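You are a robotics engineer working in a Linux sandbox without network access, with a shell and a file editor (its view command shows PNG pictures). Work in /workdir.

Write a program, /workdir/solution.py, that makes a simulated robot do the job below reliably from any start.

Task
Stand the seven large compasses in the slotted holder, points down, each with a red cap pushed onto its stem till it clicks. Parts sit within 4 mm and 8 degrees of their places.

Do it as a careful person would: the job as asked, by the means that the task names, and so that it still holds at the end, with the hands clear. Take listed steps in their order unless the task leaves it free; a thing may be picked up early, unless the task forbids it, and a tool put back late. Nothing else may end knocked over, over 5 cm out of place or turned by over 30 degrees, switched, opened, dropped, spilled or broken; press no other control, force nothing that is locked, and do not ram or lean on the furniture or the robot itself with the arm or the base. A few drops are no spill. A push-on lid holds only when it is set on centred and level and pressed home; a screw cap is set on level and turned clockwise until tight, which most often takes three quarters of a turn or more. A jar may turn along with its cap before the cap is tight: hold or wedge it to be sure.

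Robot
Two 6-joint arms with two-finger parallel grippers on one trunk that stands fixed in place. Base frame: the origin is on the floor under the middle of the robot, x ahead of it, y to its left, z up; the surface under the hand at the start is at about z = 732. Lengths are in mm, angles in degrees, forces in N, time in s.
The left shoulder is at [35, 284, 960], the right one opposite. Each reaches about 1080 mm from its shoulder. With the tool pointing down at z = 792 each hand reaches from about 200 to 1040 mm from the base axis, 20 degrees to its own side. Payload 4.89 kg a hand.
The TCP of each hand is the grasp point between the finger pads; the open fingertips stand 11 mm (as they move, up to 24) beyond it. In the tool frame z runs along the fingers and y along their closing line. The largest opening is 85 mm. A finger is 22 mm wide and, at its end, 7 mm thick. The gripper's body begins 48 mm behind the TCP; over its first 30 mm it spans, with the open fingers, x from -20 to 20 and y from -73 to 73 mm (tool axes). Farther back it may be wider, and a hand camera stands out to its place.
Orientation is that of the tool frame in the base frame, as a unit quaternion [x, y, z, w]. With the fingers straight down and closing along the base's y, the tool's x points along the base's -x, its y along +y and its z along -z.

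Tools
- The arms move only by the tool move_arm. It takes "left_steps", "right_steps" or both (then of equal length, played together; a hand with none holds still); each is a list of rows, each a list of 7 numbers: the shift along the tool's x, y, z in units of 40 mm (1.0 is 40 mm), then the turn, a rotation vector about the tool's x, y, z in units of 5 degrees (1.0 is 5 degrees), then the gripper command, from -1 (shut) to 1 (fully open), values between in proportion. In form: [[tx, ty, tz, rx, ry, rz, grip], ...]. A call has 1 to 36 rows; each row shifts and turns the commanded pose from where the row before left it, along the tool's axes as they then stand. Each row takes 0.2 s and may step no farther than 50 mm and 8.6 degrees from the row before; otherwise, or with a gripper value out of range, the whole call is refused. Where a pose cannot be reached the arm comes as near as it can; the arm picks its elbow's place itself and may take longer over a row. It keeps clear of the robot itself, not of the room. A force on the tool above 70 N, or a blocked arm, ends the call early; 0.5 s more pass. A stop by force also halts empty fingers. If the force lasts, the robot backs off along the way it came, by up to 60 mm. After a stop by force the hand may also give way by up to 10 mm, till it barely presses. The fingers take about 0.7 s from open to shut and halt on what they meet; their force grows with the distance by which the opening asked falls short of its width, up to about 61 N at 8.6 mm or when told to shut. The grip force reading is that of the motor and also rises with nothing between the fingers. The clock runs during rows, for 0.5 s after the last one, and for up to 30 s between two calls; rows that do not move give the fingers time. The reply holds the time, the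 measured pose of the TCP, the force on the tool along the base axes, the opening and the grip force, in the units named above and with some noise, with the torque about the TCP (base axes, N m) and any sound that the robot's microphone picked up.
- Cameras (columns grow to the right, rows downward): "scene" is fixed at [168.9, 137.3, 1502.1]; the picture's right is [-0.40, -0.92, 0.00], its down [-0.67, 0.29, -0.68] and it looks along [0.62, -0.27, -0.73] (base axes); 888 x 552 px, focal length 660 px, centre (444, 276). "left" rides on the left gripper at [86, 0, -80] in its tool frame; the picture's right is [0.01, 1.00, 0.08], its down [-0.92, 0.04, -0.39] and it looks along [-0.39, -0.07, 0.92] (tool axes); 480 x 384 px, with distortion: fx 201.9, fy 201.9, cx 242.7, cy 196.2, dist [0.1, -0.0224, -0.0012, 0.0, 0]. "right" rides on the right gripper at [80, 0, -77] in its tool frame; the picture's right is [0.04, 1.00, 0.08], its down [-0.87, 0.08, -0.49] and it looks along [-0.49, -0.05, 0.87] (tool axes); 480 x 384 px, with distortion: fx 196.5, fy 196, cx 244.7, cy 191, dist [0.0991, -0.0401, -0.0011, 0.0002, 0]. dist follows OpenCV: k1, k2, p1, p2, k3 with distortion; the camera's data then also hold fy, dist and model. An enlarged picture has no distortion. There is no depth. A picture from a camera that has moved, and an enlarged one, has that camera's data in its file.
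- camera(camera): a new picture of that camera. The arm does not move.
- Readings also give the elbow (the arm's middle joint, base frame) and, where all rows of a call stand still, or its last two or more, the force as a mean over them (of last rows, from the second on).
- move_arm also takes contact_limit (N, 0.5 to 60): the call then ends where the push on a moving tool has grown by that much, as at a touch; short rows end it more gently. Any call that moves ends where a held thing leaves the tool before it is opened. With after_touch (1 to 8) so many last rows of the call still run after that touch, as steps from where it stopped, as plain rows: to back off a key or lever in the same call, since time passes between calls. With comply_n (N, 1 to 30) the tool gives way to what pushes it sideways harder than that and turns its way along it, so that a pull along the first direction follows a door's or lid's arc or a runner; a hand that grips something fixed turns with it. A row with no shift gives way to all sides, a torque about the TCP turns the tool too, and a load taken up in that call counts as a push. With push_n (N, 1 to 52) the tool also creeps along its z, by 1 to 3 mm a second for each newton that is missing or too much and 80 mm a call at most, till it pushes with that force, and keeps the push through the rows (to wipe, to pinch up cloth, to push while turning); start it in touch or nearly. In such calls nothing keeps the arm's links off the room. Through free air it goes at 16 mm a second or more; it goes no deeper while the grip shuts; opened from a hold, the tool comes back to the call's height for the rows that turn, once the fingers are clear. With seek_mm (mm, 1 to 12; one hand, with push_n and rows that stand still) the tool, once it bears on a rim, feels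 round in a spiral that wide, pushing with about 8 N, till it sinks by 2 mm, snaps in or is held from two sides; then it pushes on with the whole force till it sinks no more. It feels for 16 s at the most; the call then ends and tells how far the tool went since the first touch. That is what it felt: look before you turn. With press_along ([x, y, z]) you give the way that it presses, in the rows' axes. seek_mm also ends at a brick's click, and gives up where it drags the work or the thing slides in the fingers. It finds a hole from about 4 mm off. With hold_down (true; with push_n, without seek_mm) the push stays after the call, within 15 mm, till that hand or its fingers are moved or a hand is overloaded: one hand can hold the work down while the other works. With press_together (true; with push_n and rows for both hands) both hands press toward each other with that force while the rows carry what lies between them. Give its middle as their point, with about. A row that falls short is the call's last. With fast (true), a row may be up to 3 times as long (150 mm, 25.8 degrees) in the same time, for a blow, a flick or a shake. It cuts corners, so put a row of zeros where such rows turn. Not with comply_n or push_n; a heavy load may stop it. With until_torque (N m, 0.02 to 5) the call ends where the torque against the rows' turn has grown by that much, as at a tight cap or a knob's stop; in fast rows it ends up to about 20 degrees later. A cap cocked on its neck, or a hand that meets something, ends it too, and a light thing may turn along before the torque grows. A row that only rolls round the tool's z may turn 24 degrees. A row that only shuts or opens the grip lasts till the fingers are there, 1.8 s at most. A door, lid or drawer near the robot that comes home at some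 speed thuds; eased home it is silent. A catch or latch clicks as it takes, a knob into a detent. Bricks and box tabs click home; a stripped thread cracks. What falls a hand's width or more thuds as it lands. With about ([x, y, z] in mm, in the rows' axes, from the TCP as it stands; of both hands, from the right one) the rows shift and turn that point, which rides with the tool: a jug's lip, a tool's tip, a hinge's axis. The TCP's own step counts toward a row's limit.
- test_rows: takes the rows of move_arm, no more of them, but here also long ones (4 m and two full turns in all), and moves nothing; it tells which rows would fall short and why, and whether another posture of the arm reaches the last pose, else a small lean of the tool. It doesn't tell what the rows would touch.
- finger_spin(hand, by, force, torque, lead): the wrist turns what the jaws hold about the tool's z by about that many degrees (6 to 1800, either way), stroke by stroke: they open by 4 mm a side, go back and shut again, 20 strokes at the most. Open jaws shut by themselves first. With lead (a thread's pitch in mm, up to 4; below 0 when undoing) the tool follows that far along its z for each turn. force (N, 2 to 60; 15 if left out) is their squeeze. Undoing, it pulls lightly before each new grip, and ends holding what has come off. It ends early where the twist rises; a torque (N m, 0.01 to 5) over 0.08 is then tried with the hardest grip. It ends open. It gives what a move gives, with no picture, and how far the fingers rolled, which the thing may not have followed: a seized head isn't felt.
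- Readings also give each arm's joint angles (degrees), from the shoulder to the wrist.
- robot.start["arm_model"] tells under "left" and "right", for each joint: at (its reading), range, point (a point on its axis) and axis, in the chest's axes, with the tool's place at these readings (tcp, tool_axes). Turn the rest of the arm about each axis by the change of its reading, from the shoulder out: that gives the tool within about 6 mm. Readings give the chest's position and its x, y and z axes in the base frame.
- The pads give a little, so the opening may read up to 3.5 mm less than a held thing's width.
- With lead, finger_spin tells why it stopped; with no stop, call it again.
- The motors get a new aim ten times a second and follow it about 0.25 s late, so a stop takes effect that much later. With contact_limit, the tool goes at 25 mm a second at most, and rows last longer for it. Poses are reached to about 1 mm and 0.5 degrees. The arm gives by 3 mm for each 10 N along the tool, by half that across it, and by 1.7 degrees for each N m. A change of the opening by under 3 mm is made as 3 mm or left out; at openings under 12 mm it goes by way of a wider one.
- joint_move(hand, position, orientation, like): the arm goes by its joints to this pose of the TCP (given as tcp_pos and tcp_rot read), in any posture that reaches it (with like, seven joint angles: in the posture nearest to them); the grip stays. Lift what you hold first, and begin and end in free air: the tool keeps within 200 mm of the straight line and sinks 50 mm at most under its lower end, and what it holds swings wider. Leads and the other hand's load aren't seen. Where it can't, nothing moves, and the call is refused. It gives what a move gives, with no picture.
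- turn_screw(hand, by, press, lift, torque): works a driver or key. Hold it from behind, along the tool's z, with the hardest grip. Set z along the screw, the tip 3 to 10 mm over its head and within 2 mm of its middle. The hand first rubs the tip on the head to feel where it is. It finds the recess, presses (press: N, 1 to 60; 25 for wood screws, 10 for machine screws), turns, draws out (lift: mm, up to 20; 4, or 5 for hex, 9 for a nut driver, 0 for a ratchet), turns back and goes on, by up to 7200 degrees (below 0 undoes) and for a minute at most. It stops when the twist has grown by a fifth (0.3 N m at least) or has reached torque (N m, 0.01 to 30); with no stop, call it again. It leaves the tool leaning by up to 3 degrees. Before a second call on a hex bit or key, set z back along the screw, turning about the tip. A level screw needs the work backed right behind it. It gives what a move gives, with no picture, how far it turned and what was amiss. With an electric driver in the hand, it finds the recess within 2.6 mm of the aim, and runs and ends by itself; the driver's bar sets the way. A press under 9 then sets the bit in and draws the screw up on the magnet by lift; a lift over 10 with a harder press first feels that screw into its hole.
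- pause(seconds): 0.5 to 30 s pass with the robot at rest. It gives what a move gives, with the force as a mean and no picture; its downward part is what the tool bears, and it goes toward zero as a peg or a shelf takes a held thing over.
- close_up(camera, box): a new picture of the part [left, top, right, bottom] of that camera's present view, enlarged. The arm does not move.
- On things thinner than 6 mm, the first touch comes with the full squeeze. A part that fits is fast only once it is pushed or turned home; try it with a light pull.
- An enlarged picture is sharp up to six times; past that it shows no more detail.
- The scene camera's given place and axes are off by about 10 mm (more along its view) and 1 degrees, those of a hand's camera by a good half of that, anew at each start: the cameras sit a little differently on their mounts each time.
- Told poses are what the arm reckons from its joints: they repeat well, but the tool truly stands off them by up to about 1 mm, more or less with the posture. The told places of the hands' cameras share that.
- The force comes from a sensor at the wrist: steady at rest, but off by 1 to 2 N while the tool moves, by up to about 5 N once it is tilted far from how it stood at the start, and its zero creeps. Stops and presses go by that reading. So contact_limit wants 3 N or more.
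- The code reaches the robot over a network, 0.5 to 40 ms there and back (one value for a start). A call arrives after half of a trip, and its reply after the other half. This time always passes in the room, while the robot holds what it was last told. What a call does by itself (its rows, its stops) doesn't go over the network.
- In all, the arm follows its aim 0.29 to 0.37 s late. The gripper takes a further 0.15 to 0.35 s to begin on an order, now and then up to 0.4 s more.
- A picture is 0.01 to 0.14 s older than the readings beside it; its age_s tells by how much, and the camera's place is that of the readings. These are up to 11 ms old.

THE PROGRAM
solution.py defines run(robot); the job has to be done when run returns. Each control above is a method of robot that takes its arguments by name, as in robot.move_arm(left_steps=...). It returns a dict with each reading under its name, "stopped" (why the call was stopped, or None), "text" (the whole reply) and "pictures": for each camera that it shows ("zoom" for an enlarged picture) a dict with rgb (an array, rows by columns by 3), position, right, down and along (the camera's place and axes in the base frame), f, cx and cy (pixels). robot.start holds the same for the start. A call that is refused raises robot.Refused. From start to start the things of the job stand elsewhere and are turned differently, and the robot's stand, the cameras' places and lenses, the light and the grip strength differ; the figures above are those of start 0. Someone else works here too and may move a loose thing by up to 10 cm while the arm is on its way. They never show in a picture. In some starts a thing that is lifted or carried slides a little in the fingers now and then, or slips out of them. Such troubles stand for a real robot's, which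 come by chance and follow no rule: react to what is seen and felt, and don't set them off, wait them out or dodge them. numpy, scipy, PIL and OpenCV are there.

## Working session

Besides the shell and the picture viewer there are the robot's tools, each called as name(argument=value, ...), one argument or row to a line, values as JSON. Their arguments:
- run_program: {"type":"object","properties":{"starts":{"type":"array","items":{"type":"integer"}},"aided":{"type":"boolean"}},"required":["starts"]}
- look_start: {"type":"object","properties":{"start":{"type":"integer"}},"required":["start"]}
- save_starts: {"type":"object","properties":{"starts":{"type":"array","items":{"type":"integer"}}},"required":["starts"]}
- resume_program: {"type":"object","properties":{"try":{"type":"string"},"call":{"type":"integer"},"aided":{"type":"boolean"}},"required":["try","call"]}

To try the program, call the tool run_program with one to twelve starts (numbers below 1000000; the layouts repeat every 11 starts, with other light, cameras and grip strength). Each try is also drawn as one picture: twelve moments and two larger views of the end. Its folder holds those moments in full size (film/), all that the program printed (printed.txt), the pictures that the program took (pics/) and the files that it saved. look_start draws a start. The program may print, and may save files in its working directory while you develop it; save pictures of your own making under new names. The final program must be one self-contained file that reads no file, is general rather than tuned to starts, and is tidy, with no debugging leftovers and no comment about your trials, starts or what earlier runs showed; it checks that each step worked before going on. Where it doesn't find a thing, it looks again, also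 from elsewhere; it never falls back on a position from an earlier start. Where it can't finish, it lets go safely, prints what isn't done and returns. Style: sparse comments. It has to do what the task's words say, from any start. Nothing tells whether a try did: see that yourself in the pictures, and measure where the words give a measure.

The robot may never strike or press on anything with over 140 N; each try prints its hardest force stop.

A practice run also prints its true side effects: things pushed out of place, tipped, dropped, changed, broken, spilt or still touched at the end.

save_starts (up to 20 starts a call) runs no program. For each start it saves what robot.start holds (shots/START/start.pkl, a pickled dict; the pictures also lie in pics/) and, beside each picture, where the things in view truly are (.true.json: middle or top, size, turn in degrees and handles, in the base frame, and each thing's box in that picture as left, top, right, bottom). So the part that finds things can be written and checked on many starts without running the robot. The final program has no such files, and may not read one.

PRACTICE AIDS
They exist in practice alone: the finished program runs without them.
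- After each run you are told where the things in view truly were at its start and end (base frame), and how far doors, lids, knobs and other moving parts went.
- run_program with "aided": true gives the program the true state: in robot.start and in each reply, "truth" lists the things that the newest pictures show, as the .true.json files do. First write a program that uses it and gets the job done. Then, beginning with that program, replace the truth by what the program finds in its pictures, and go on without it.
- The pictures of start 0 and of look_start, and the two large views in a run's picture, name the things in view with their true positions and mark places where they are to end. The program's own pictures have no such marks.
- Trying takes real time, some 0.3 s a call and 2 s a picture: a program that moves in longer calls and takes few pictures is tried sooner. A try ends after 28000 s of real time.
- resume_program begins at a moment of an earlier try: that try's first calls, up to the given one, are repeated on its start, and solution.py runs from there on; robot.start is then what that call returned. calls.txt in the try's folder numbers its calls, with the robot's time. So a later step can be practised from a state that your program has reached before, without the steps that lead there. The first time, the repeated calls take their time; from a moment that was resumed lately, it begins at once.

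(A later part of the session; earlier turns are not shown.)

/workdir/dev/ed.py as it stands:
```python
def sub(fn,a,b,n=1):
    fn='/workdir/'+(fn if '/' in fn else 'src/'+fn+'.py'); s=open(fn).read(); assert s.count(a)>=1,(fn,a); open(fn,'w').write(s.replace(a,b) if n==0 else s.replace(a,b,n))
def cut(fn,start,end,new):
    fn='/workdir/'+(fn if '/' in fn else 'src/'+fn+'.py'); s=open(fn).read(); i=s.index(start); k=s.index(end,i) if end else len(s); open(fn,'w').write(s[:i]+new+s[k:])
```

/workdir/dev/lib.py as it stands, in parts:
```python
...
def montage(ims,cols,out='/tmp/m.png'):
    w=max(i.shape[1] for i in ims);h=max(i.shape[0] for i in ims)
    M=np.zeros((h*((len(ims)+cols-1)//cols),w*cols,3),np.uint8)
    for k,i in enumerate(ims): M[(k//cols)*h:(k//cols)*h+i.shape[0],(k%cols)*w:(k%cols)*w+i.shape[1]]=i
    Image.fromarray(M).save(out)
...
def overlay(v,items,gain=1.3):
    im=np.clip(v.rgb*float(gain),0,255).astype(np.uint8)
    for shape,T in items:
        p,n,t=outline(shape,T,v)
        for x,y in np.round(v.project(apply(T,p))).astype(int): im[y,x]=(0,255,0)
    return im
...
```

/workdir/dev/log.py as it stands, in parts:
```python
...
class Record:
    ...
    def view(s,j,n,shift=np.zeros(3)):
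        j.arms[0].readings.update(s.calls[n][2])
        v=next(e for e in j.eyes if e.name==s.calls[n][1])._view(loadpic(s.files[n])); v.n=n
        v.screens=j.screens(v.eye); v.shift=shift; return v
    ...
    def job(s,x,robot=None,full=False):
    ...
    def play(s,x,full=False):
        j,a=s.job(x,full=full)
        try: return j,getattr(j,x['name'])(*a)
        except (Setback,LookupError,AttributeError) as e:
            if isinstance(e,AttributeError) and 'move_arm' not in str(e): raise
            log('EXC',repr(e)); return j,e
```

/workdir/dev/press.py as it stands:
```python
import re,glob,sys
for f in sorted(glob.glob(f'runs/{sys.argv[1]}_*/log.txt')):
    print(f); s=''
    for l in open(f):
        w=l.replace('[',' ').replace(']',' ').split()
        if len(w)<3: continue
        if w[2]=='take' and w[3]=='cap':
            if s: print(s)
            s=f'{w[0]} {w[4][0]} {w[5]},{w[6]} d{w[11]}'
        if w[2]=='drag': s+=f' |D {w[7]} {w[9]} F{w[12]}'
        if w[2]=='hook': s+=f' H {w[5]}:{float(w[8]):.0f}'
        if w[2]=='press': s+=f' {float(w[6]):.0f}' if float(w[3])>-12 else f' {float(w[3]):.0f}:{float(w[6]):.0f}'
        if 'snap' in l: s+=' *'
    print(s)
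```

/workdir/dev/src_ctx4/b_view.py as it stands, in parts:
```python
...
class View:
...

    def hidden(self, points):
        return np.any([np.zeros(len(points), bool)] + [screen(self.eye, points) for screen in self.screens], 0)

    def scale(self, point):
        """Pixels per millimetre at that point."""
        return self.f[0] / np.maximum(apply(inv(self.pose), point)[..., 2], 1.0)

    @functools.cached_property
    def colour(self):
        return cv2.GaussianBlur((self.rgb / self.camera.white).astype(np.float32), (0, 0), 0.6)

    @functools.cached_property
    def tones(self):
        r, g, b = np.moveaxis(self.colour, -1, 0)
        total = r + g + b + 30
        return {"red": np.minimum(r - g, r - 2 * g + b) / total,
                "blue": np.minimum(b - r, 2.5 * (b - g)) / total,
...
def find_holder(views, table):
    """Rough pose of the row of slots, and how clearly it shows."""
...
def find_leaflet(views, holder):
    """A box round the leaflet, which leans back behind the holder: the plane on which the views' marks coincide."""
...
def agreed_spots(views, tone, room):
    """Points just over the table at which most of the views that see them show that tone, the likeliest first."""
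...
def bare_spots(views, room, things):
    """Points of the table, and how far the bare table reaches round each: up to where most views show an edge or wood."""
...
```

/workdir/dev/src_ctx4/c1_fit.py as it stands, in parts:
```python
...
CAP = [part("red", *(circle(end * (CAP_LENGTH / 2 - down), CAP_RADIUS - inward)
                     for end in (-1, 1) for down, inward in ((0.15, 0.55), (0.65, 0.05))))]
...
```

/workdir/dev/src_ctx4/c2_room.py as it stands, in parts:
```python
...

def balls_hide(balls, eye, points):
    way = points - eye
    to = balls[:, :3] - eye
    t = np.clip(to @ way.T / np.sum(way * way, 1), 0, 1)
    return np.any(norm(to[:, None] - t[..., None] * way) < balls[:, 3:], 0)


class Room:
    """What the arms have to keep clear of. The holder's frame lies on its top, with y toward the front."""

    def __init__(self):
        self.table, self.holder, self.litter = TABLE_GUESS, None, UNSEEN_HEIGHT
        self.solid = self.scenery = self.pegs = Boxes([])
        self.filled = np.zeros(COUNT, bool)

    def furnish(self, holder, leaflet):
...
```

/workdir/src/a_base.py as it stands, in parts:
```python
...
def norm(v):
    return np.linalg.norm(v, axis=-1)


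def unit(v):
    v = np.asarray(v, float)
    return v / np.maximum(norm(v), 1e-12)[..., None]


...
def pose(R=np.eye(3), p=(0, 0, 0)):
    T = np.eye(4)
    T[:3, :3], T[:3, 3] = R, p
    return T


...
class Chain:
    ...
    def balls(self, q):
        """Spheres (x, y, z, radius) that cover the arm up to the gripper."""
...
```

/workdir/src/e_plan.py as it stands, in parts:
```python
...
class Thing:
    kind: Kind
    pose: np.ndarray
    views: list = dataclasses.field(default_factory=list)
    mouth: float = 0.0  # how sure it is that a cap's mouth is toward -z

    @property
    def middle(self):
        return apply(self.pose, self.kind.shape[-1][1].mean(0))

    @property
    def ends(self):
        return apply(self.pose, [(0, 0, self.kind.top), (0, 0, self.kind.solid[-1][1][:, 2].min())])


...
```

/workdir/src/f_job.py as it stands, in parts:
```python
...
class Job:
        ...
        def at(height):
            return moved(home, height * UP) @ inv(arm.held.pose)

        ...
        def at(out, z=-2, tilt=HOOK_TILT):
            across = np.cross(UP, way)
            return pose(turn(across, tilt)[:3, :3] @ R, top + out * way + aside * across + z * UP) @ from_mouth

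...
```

```bash
cd /workdir && free -m; nproc; cat /sys/fs/cgroup/memory.max /sys/fs/cgroup/memory.events /sys/fs/cgroup/memory.peak 2>/dev/null; dmesg 2>/dev/null | tail -3; df -h /workdir | tail -1; du -sh runs
cat > /tmp/a.py <<'E'
exec(open('/workdir/dev/lib.py').read())
import tracemalloc,resource
R=Record('030_start18')
tracemalloc.start()
def m(s): print(s,[round(v/1e6) for v in tracemalloc.get_traced_memory()],resource.getrusage(0).ru_maxrss//1000); tracemalloc.reset_peak()
x=R.at(115,'put_down'); j,(arm,)=R.job(x,full=True); m('load')
for v in j.overview+[v for t in j.things for v in t.views]: v.tones
m('tones')
bare_spots(j.overview,j.room,j.things); m('bare')
find_leaflet(j.overview,j.room.holder); m('leaf')
find_holder(j.overview,j.room.table); m('holder')
agreed_spots(j.overview,'red',j.room); m('agreed')
E
python /tmp/a.py
```

```text
               total        used        free      shared  buff/cache   available
Mem:            3983         338        3279          13         600        3645
Swap:              0           0           0
2
/dev/vda        252G  5.1G   77G   7% /
3.6G	runs
load [33, 35] 156
tones [317, 318] 440
bare [317, 628] 744
leaflet 8.18 [[-234 -200 0] [230 0 335]] [0.00 -80.00 0.00 30.00 -0.65 -2.44]
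leaf [317, 453] 744
holder [317, 347] 744
agreed [317, 400] 744
```

```bash
cd /workdir && python - <<'E'
exec(open('dev/ed.py').read())
sub('b_view',"    @functools.cached_property\n","    @property\n    @functools.lru_cache(4)\n",0)
cut('c2_room','def balls_hide(','class Room','''def balls_hide(balls, eye, points):
    rays, lengths = unit(points - eye), norm(points - eye)
    to, hidden = balls[:, :3] - eye, []
    for part in np.array_split(np.arange(len(points)), len(points) // 2000 + 1):
        along = rays[part] @ to.T
        nearest = np.clip(along, 0, lengths[part, None])
        hidden.append(np.any(nearest * (2 * along - nearest) > norm(to) ** 2 - balls[:, 3] ** 2, 1))
    return np.concatenate(hidden)


''')
E
python /tmp/a.py; grep -E "PLAN|MOVE|put down|SETB|take cap|width|stock cap" runs/030_start15/log.txt | awk -F'[c ]' '$2>320' | cut -c1-150; python dev/press.py 030
```

```text
load [33, 35] 155
tones [71, 89] 232
bare [62, 108] 242
leaflet 8.18 [[-234 -200 0] [230 0 335]] [0.00 -80.00 0.00 30.00 -0.65 -2.44]
leaf [62, 199] 342
holder [62, 93] 342
agreed [62, 146] 342
c335 531s SETBACK the cap is no longer where it was [run w work w fit_one <genexpr> steps find_mouth w refresh]
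c398 601s stock cap [[529 -96.00 743] [694 -93.00 743] [675 -38.00 743] [527 -52.00 743] [630 -259 745] [613 -59.00 743] [524 -346 742]]
c404 612s PLAN [527 -52.16 743] right [38 0 None] 2.61 2.61 slot 0
c411 624s take cap right [38 0 None] 20 depth 4.00 1.30 True [0.80 -2.20 1.40] [0.90 0.19 -0.08]
c412 625s   width 9.20 [0.90 -2.10 1.30]
c437 667s PLAN [613 -58.83 743] right [38 0 None] 2.59 2.61 slot 1
c445 686s take cap right [38 0 None] 20 depth 4.00 1.94 True [-0.50 0.50 1.50] [-1.35 0.44 -0.07]
c446 688s   width 9.20 [-0.70 0.70 1.60]
c474 730s PLAN [527 -349 742] right [38 0 None] 3.28 3.28 slot 2
c481 754s take cap right [38 0 None] 20 depth 4.00 1.28 True [-1.80 0.30 2.70] [-0.03 0.02 -0.00]
c482 755s   width 9.20 [-1.90 0.50 3.20]
c509 803s PLAN [675 -37.72 743] left [25 0 None] 3.30 3.30 slot 3
c517 822s take cap left [25 0 None] 20 depth 4.00 1.84 True [1.80 0.60 0.00] [-0.64 0.13 -0.06]
c518 824s   width 9.20 [1.20 1.30 -0.10]
c601 938s SETBACK the cap has shifted in the fingers [run w work w fit_one w cap_on]
c606 961s put down [675 -190 743] -0.29 False
c664 1029s stock cap [[530 -96.00 742] [671 -188 742] [630 -259 746] [694 -92.00 742]]
c668 1034s PLAN [671 -188 742] right [38 0 None] 2.66 2.66 slot 3
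c675 1048s take cap right [38 0 None] 20 depth 4.00 1.41 True [0.30 -2.10 1.80] [0.85 0.62 -0.09]
c676 1049s   width 9.20 [0.00 -2.30 1.70]
c702 1088s PLAN [630 -259 746] right [38 0 None] 3.13 3.31 slot 5
c707 1105s SETBACK no room for the fingers [run w work w fit_one take]
c758 1169s stock cap [[530 -96.00 742] [630 -259 745] [694 -93.00 742]]
c758 1169s PLAN [694 -92.58 742] right [38 0 None] 3.85 3.85 slot 4
c765 1183s take cap right [38 0 None] 20 depth 4.00 1.52 True [2.20 -3.00 1.00] [0.38 -0.11 -0.04]
c766 1184s   width 9.20 [2.50 -3.10 0.70]
c794 1231s PLAN [630 -259 745] right [48 0 None] 12.86 12.86 slot 5
c800 1246s SETBACK no room for the fingers [run w work w fit_one take]
c849 1310s stock cap [[530 -96.00 742] [630 -259 745]]
c853 1314s MOVE [630 -259 745] left [38 0 None] 23.04 33.04 slot 5
c857 1324s SETBACK the cap is no longer where it was [run w work w fit_one take w refresh]
c902 1383s stock cap [[529 -96.00 742] [630 -259 746]]
c906 1388s MOVE [630 -259 746] right [48 0 None] 32.69 42.69 slot 5
c911 1397s SETBACK no room for the fingers [run w work w fit_one take]
c959 1460s stock cap [[530 -96.00 742] [630 -259 745]]
c963 1465s MOVE [630 -259 745] left [38 0 None] 42.90 52.90 slot 5
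c967 1475s SETBACK the cap is no longer where it was [run w work w fit_one take w refresh]
c1012 1535s stock cap [[530 -96.00 743] [630 -259 745]]
c1016 1539s MOVE [630 -259 745] right [48 0 None] 52.61 62.61 slot 5
c1021 1548s SETBACK no room for the fingers [run w work w fit_one take]
c1068 1607s stock cap [[530 -96.00 743] [630 -259 746]]
c1072 1611s MOVE [630 -259 746] left [38 0 None] 62.74 72.74 slot 5
c1076 1621s SETBACK the cap is no longer where it was [run w work w fit_one take w refresh]
runs/030_start13/log.txt
c328 r 38,0 d1.86 |D -9.50 8.69 F-5.40 H -3.61:2 10 0 -0 -13:0 -16:4 * -17:8
c356 r 38,0 d1.98 |D -11.00 9.28 F-3.90 H -4.66:2 5 -0 0 -14:-0 * -17:4
c385 r 38,0 d2.12 |D -12.50 10.05 F-5.30 H -4.09:4 0 1 0 -14:0 -17:5 * -18:9
c420 r 25,0 d2.38 |D -12.50 8.63 F-9.20 H -2.92:2 3 8 0 0 -15:2 * -17:6
c454 l 12,0 d2.12
c539 l 38,0 d1.26 |D -11.00 9.57 F-4.60 H -2.35:3 5 10 |D -11.00 8.82 F-5.20 H -4.28:-1 0 -0 0 -14:1 -17:5 * -17:8
c583 l 0,0 d1.90
c599 l 38,0 d0.85 |D -9.50 -0.46 F0.00 H -0.26:6 12 |D -9.50 -1.30 F0.70 H -0.00:6 10 |D -9.50 0.97 F-1.30 H -0.16:6 9 |D -9.50 -0.26 F-0.30 H -0.28:6 10 |D -11.00 -2.34 F-0.40 H 0.00:4 9 |D -11.00 1.27 F0.00 H -0.17:6 10 |D -12.50 -1.12 F0.00 H -4.01:0 0 0 0 -13:0 -16:3 * -17:6
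c715 r -20,0 d1.54
c732 l 25,0 d1.94 |D -11.00 9.33 F-4.90 H -3.10:0 4 6 0 -13:0 -16:4 * -17:7
runs/030_start15/log.txt
c411 r 38,0 d1.30 |D -12.50 9.85 F-6.90 H -3.95:4 9 1 0 -13:1 -16:6 * -17:12
c445 r 38,0 d1.94 |D -12.50 10.99 F-3.30 H -4.50:3 5 3 1 -14:0 -17:6 * -17:14
c481 r 38,0 d1.28 |D -12.50 9.65 F-6.80 H -3.88:0 7 0 1 -13:1 -16:6 -17:13 * -17:18
c517 l 25,0 d1.84 |D -12.50 10.05 F-7.00 H 0.27:6 11 |D -9.50 0.59 F-0.90 H 0.14:7 12 |D -11.00 8.21 F-7.00 H -0.29:7 10 |D -8.00 0.57 F1.30 H -0.23:8 |D -11.00 2.09 F-0.20 H -0.11:8 |D -12.50 -0.09 F1.50 H -0.74:6 10
c675 r 38,0 d1.41 |D -11.00 8.26 F-6.10 H -4.12:3 1 1 1 -14:3 -17:8 * -17:14
c765 r 38,0 d1.52 |D -12.50 10.92 F-3.40 H -2.56:5 10 0 1 -12:1 -15:4 -16:10 -16:17 * -17:21
runs/030_start17/log.txt

runs/030_start18/log.txt

runs/030_start19/log.txt
c291 r 38,0 d2.02 |D -11.00 9.13 F-0.70 H 0.76:8 |D -11.00 9.70 F0.60 H 0.63:8 |D -11.00 5.27 F0.00 H -3.91:0 4 7 7 8 6 -13:6 -16:10 * -16:13
c371 r 38,0 d2.73 |D -11.00 7.60 F-1.20 H -4.61:0 1 3 2 -13:1 -16:4 -16:8 -17:12 -17:17 * -17:19
c409 r 38,0 d2.33 |D -9.50 5.63 F-0.20 H -3.31:-0 2 3 3 3 -14:4 -17:9 -17:13 * -17:15
c444 r 38,0 d2.33 |D -9.50 6.27 F1.60 H -3.60:-0 -0 -0 0 -13:0 -16:3 -16:8 -16:12 * -17:15
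c480 r 38,0 d2.07 |D -11.00 7.69 F0.40 H -4.88:-0 -0 0 0 -14:1 -16:5 -16:9 * -17:12
c518 r 38,0 d2.16 |D -9.50 6.05 F0.50 H -4.03:-1 -0 -0 -0 -13:-0 -16:4 -16:7 -16:11 * -16:14
c555 r -20,0 d2.63
c573 r 38,0 d2.57 |D -11.00 6.53 F0.30 H -4.52:0 0 1 0 -14:1 -16:5 * -17:7
runs/030_start20/log.txt
c354 l 38,0 d3.25 |D -9.50 6.51 F-11.20 H -3.67:-1 -1 -0 -0 -13:-0 -16:4 -16:9 -16:15 * -17:19
c390 r 38,0 d1.84 |D -8.00 4.25 F-10.00 H 0.44:14 |D -8.00 4.83 F-9.60 H -4.79:-1 3 10 16 21 |D -11.00 6.69 F-10.40 H -4.06:0 2 10 15 21 |D -11.00 6.50 F-12.20 H -4.26:-0 4 7 0 -14:2 -16:8 -16:17 -17:25 * -17:31
c478 l 38,0 d3.07 |D -11.00 6.26 F-13.60 H -3.68:-1 -0 -0 -0 -12:-0 -15:4 -16:8 -17:14 -17:19 -17:24 -16:28 -16:33 * -17:37
c520 r 38,0 d1.59 |D -11.00 6.10 F-10.70 H -3.71:-0 -0 3 9 1 -15:6 -16:14 -16:18 -16:25 * -17:31
c560 r 38,0 d1.71 |D -12.50 8.02 F-9.10 H -0.01:10 |D -12.50 7.09 F-11.20 H 0.10:8 |D -12.50 6.96 F-10.30 H -3.93:1 7 2 4 -12:1 -16:8 -16:14 -16:20 -16:28 -16:31 * -16:36
c629 r 38,0 d1.47 |D -11.00 8.66 F-7.10 H 0.21:8 |D -11.00 6.09 F-10.50 H 0.04:10 |D -12.50 6.37 F-11.10 H -4.48:0 -0 0 0 -14:2 -16:6 -16:12 -16:17 * -16:23
c691 r 38,0 d0.95 |D -11.00 6.98 F-9.40 H -4.08:0 1 0 0 -13:1 -16:6 -16:14 -17:21 -17:28 * -17:34
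runs/030_start21/log.txt
c247 r 38,0 d1.94 |D -12.50 7.49 F-12.90 H -3.99:0 3 3 4 -12:3 -15:6 * -17:12
c280 l 38,0 d2.21 |D -11.00 6.43 F-14.90 H -4.30:0 0 0 1 -13:1 -16:6 * -17:10
c316 r 38,0 d1.80 |D -11.00 6.23 F-10.70 H -4.96:0 0 1 0 -13:0 * -16:5
c349 r 38,0 d2.03 |D -11.00 6.13 F-10.80 H -3.62:0 0 1 1 -13:1 -16:7 * -16:10
c382 r 38,0 d2.17 |D -11.00 6.28 F-9.90 H -4.82:1 0 1 1 -14:3 -16:8 * -16:13
c418 r 0,0 d4.01
c435 r 38,0 d2.64 |D -12.50 6.52 F-12.00 H -5.13:-0 0 0 1 -14:3 -16:8 * -16:13
c471 r -20,0 d3.34
c492 l 38,0 d1.91 |D -9.50 -0.94 F0.20 H 0.13:7 11 |D -11.00 -2.01 F1.30 H -3.57:-1 -1 0 0 -12:-1 -15:3 -16:8 * -17:10
```

```bash
cd /workdir && grep -B5 -E "^c(335|707|800|857) .*SETB" runs/030_start15/log.txt | cut -c1-130; cat > /tmp/a.py <<'E'
exec(open('/workdir/dev/lib.py').read())
R=Record('030_start15'); ims=[]
def show(t): return [cv2.resize(overlay(v,[(CAP,t.pose)]),None,fx=384/v.rgb.shape[0],fy=384/v.rgb.shape[0])[:,:618][:,(69 if v.rgb.shape[0]>400 else 0):][:,:480] for v in t.views]
x=R.at(794,'refresh'); j,a=R.job(x,full=True)
for t in j.things: print(t.middle,t.pose[:3,2],t.mouth,len(t.views)); ims+=show(t)
for n in (705,855):
    x=R.at(n-1,'refresh'); j,res=R.play(x,full=True); t=j.things[x['args'][0][1]]
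    t.views=[R.view(j,k) for k in range(x['n']+1,x['n']+4) if k in R.calls]; ims+=show(t)
montage(ims,4)
E
python /tmp/a.py
```

```text
c322 520s   down 0.13 [-0.50 -0.60 3.00]
c327 523s   inspect 6 [s r l] [0.79 0.89 0.91] [0.69 0.92 0.93] [-0.96 -0.77 1.49 1.58 -0.39 2.09] true 0.65
c327 523s     cap [0.50 0.10 0.44] [nan 0.00 0.00] [0.00 0.00 11.00 0.00 0.00 0.00] True False False
c331 527s   settle cap [529 -95.83 743] [0.91 0.42 0.01] [0.97 0.84 1.00]
c335 531s   settle cap [630 -259 745] [0.34 0.94 -0.00] [0.48 0.68 0.44]
c335 531s SETBACK the cap is no longer where it was [run w work w fit_one <genexpr> steps find_mouth w refresh]
--
c694 1082s    press -16.83 [-0.90 -1.00 13.70] 8.80
c702 1088s   inspect 3 [s r l] [0.74 0.88 0.67] [0.64 0.89 0.42] [-2.09 3.13 1.77 -1.93 0.73 -2.37] true -2.35
c702 1088s     cap [0.90 0.88 0.84] [0.95 0.92 0.95] [-0.46 -1.97 -8.19 1.56 -1.45 -0.00] True True True
c702 1088s PLAN [630 -259 746] right [38 0 None] 3.13 3.31 slot 5
c707 1105s   settle cap [630 -258 746] [0.41 0.91 -0.00] [0.78 0.38]
c707 1105s SETBACK no room for the fingers [run w work w fit_one take]
--
c786 1225s    press -16.67 [-1.20 -0.70 20.80] 8.80
c794 1231s   inspect 4 [s r l] [0.76 0.89 0.69] [0.61 0.88 0.49] [-1.82 1.87 1.78 -1.36 -0.24 0.71] true 0.65
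c794 1231s     cap [0.91 0.86 0.83] [1.00 0.90 0.99] [0.11 -1.59 -8.01 0.37 -0.38 -0.00] True True True
c794 1231s PLAN [630 -259 745] right [48 0 None] 12.86 12.86 slot 5
c800 1246s   settle cap [630 -258 746] [0.39 0.92 0.00] [0.63 0.99 0.28]
c800 1246s SETBACK no room for the fingers [run w work w fit_one take]
--
c849 1310s   settle cap [630 -259 745] [0.16 0.99 -0.00] [1.00 0.93 0.87]
c849 1310s stock cap [[530 -96.00 742] [630 -259 745]]
c853 1314s   settle cap [530 -95.43 743] [0.91 0.41 -0.01] [0.96 0.88 0.98]
c853 1314s MOVE [630 -259 745] left [38 0 None] 23.04 33.04 slot 5
c857 1324s   settle cap [630 -259 746] [0.40 0.92 -0.00] [0.16 0.78]
c857 1324s SETBACK the cap is no longer where it was [run w work w fit_one take w refresh]
[529.56 -95.67 742.39] [0.9  0.43 0.  ] 2.0 3
[ 629.95 -259.08  745.26] [ 0.16  0.99 -0.  ] 1.0 3
  settle cap [630 -258 746] [0.41 0.91 -0.00] [0.78 0.38]
  settle cap [630 -259 746] [0.40 0.92 -0.00] [0.16 0.78]
EXC Setback('the cap is no longer where it was')
```

View /tmp/m.png

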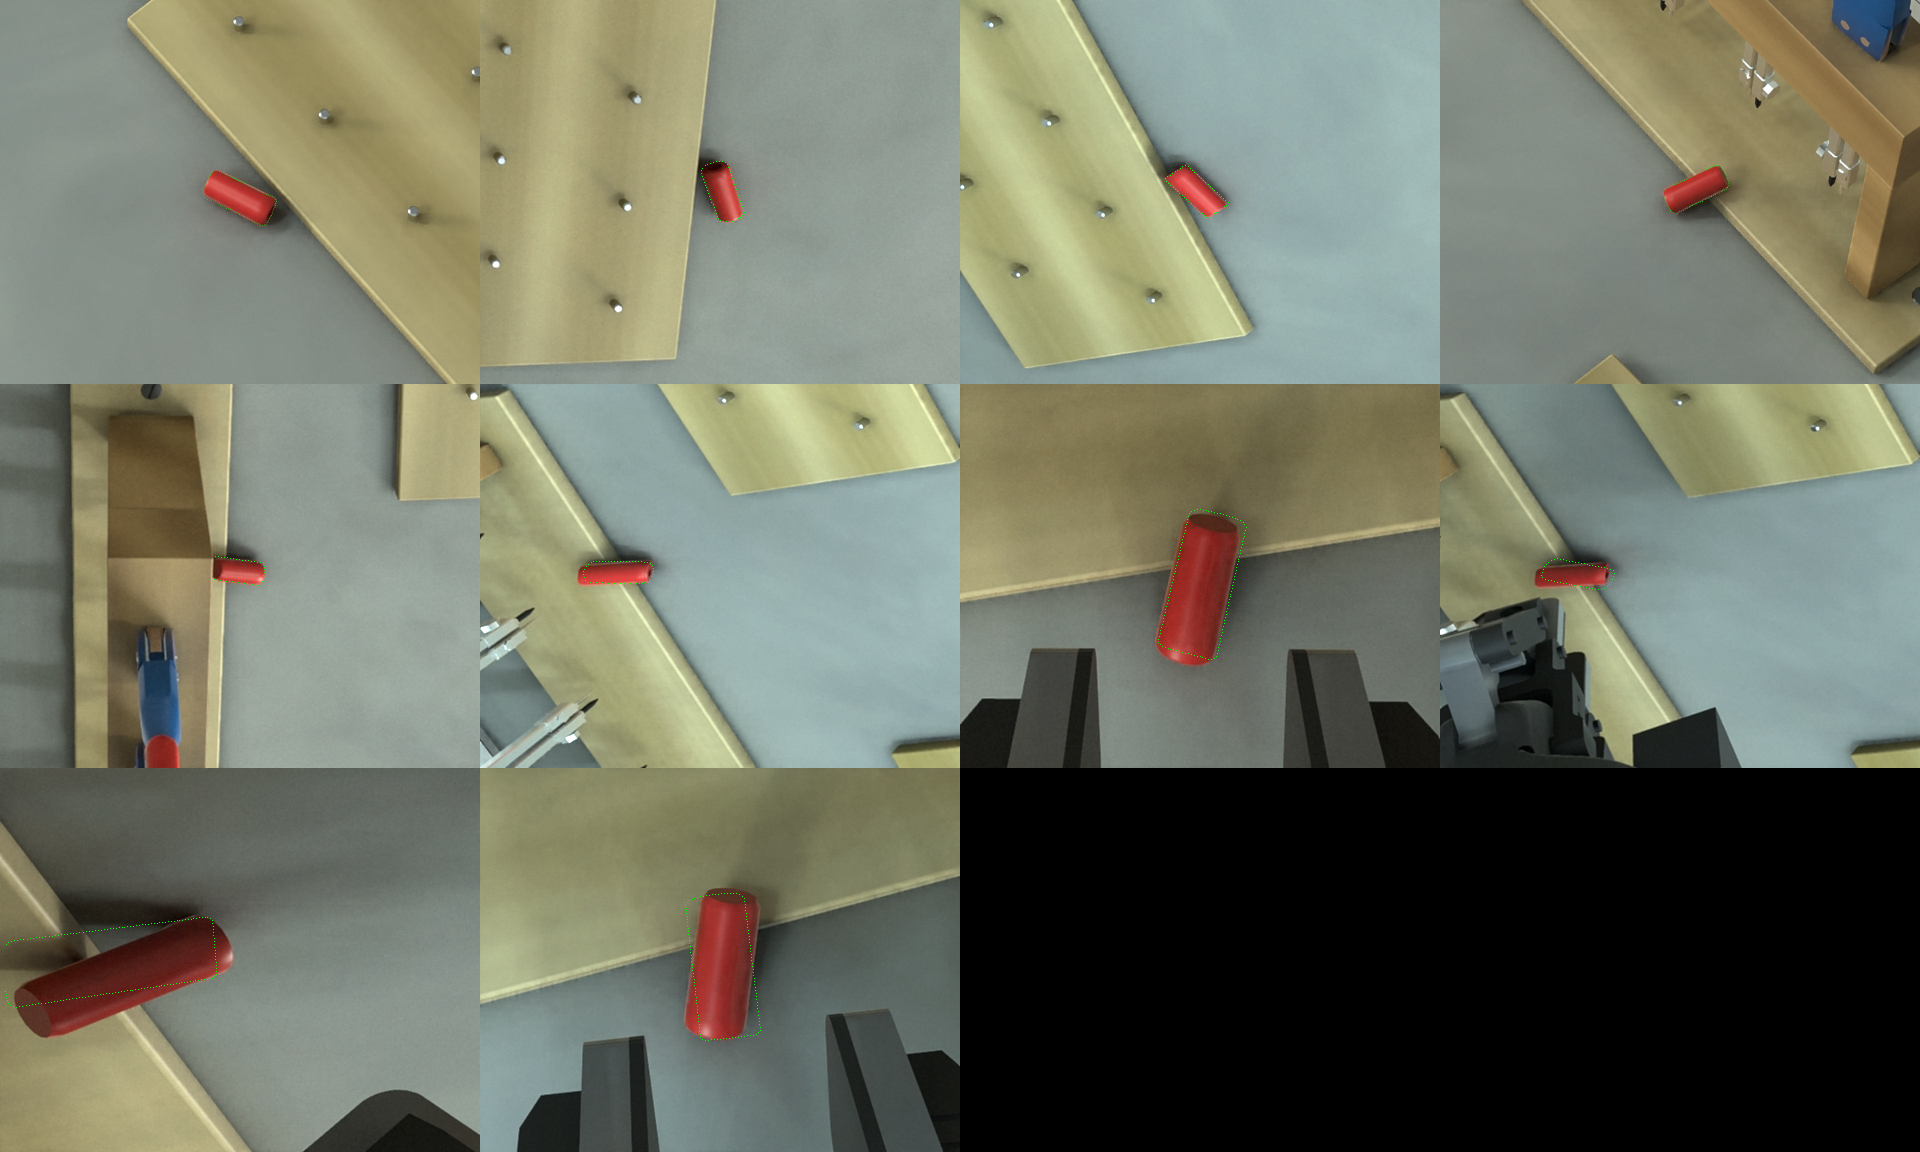

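```bash
cd /workdir && awk -F'[c ]' '$2>517 && $2<562' runs/030_start15/log.txt | grep -v press | cut -c1-150;  awk -F'[c ]' '$2>599 && $2<640' runs/030_start13/log.txt | grep -v press | cut -c1-150; python - <<'E'
exec(open('/workdir/dev/lib.py').read())
def ks(run,a,b): return [f for f in sorted(glob.glob(f'runs/{run}/k*.jpg')) if a<int(f[-8:-4])<b]
ims=[np.array(Image.open(f)) for f in ks('030_start15',517,600)[:1]+ks('030_start13',599,700)[:1]+ks('030_start20',390,470)[:1]+ks('030_start19',291,360)[:1]]
montage(ims,1)
E
```

```text
c518 824s   width 9.20 [1.20 1.30 -0.10]
c522 838s bring 4.03 4.03 83 22 [-230 68.99 -1.08] [-0.21 -0.88 -0.43]
c524 838s   stem [r l] [0.71 0.83] [-0.13 -0.15 1.86] [[-0.66 -1.57 -1.82] [0.39 -0.32 0.65]]
c524 838s   held [r l] [0.62 0.80] [0.84 0.39] [0.79 -0.14 0.78 -1.14 -0.00 -0.00]
c524 838s   off [0.36 0.03 0.50] 0.81
c530 848s   drag [-0.00 -1.00 0.00] 0 -12.50 [-0.60 10.05 0.84] [1.40 -7.00 5.20]
c531 852s   hook [0.12 -0.21 0.27] [0.20 1.00 6.40]
c538 857s   stem [r l] [0.76 0.82] [0.10 0.00 -1.16] [[-0.43 -0.28 -2.27] [-0.08 0.51 0.62]]
c538 857s   held [r l] [0.64 0.79] [0.96 0.73] [-1.37 -0.21 -0.01 -9.33 -0.00 0.00]
c538 857s   off [-1.32 0.35 -2.20] 8.92
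c541 859s   stem [r l] [0.78 0.82] [0.02 0.01 -1.92] [[-0.43 -0.50 -2.23] [-0.05 0.66 0.64]]
c541 859s   held [r l] [0.72 0.81] [1.00 0.75] [0.01 0.08 0.29 -0.13 -0.00 -0.00]
c541 859s   off [-0.81 -0.61 0.73] 0.19
c545 866s   drag [1.00 0.00 -0.00] 0.90 -9.50 [-8.25 0.59 0.96] [3.60 -0.90 5.20]
c546 869s   hook [0.09 0.27 0.14] [-0.10 -0.20 6.90]
c553 874s   stem [r l] [0.77 0.83] [-0.08 0.04 -3.14] [[-0.12 -0.09 -2.28] [1.84 -0.03 0.83]]
c553 874s   held [r l] [0.71 0.76] [1.00 0.86] [2.87 0.01 -0.21 0.32 -0.00 -0.00]
c553 874s   off [1.87 0.04 -1.72] 0.54
c558 883s   drag [-0.00 -1.00 0.00] -0.90 -11.00 [-1.18 8.21 0.63] [1.10 -7.00 3.80]
c559 886s   hook [-0.25 0.64 -0.29] [-0.80 0.90 6.80]
c600 1087s   width 9.00 [-0.10 -0.20 1.00]
c603 1101s bring 3.78 3.78 73 26 [-237 41.58 -0.09] [-0.08 -0.78 -0.62]
c605 1101s   stem [r l] [0.84 0.77] [0.13 -0.08 -3.39] [[0.09 -0.02 0.39] [-0.03 -0.08 1.46]]
c605 1101s   held [r l] [0.73 0.84] [0.98 0.96] [0.62 1.64 1.64 -0.18 -0.00 0.00]
c605 1101s   off [2.47 1.82 0.43] 0.12
c608 1102s   stem [r l] [0.84 0.82] [0.14 -0.03 -3.19] [[0.11 -0.03 0.34] [0.03 -0.00 1.49]]
c608 1102s   held [r l] [0.73 0.84] [0.98 0.96] [-0.98 0.17 -0.27 0.03 0.00 -0.00]
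c608 1102s   off [-1.18 0.48 0.66] 0.09
c612 1110s   drag [-1.00 -0.00 0.00] 0 -9.50 [8.45 -0.46 1.29] [-5.30 0.00 4.80]
c613 1113s   hook [0.55 0.10 -0.26] [-1.00 -0.70 5.90]
c620 1118s   stem [r l] [0.84 0.78] [0.17 -0.04 -3.90] [[0.10 -0.09 0.36] [-0.12 0.05 1.55]]
c620 1118s   held [r l] [0.71 0.78] [1.00 0.45] [2.08 -0.29 0.29 0.21 -0.00 0.00]
c620 1118s   off [2.25 -1.16 -2.11] 0.83
c623 1119s   stem [r l] [0.84 0.82] [0.11 -0.02 -3.79] [[0.03 -0.17 0.36] [-0.09 0.07 1.55]]
c623 1119s   held [r l] [0.72 0.79] [1.00 0.49] [-0.02 -0.06 0.14 -0.24 -0.00 -0.00]
c623 1119s   off [-0.00 0.53 0.69] 0.10
c627 1127s   drag [-1.00 -0.00 0.00] 0.90 -9.50 [8.50 -1.30 0.48] [-1.50 0.70 4.40]
c628 1130s   hook [0.73 -1.20 -0.00] [0.20 0.50 6.00]
c635 1136s   stem [r l] [0.84 0.82] [0.12 -0.04 -3.44] [[0.18 0.27 0.35] [-0.32 0.24 1.21]]
c635 1136s   held [r l] [0.71 0.79] [1.00 0.48] [-0.01 0.45 0.04 0.78 -0.00 0.00]
c635 1136s   off [-0.65 -1.22 -2.37] 0.65
c639 1143s   drag [-1.00 -0.00 0.00] -0.90 -9.50 [8.37 0.97 1.42] [-5.00 -1.30 5.30]
```

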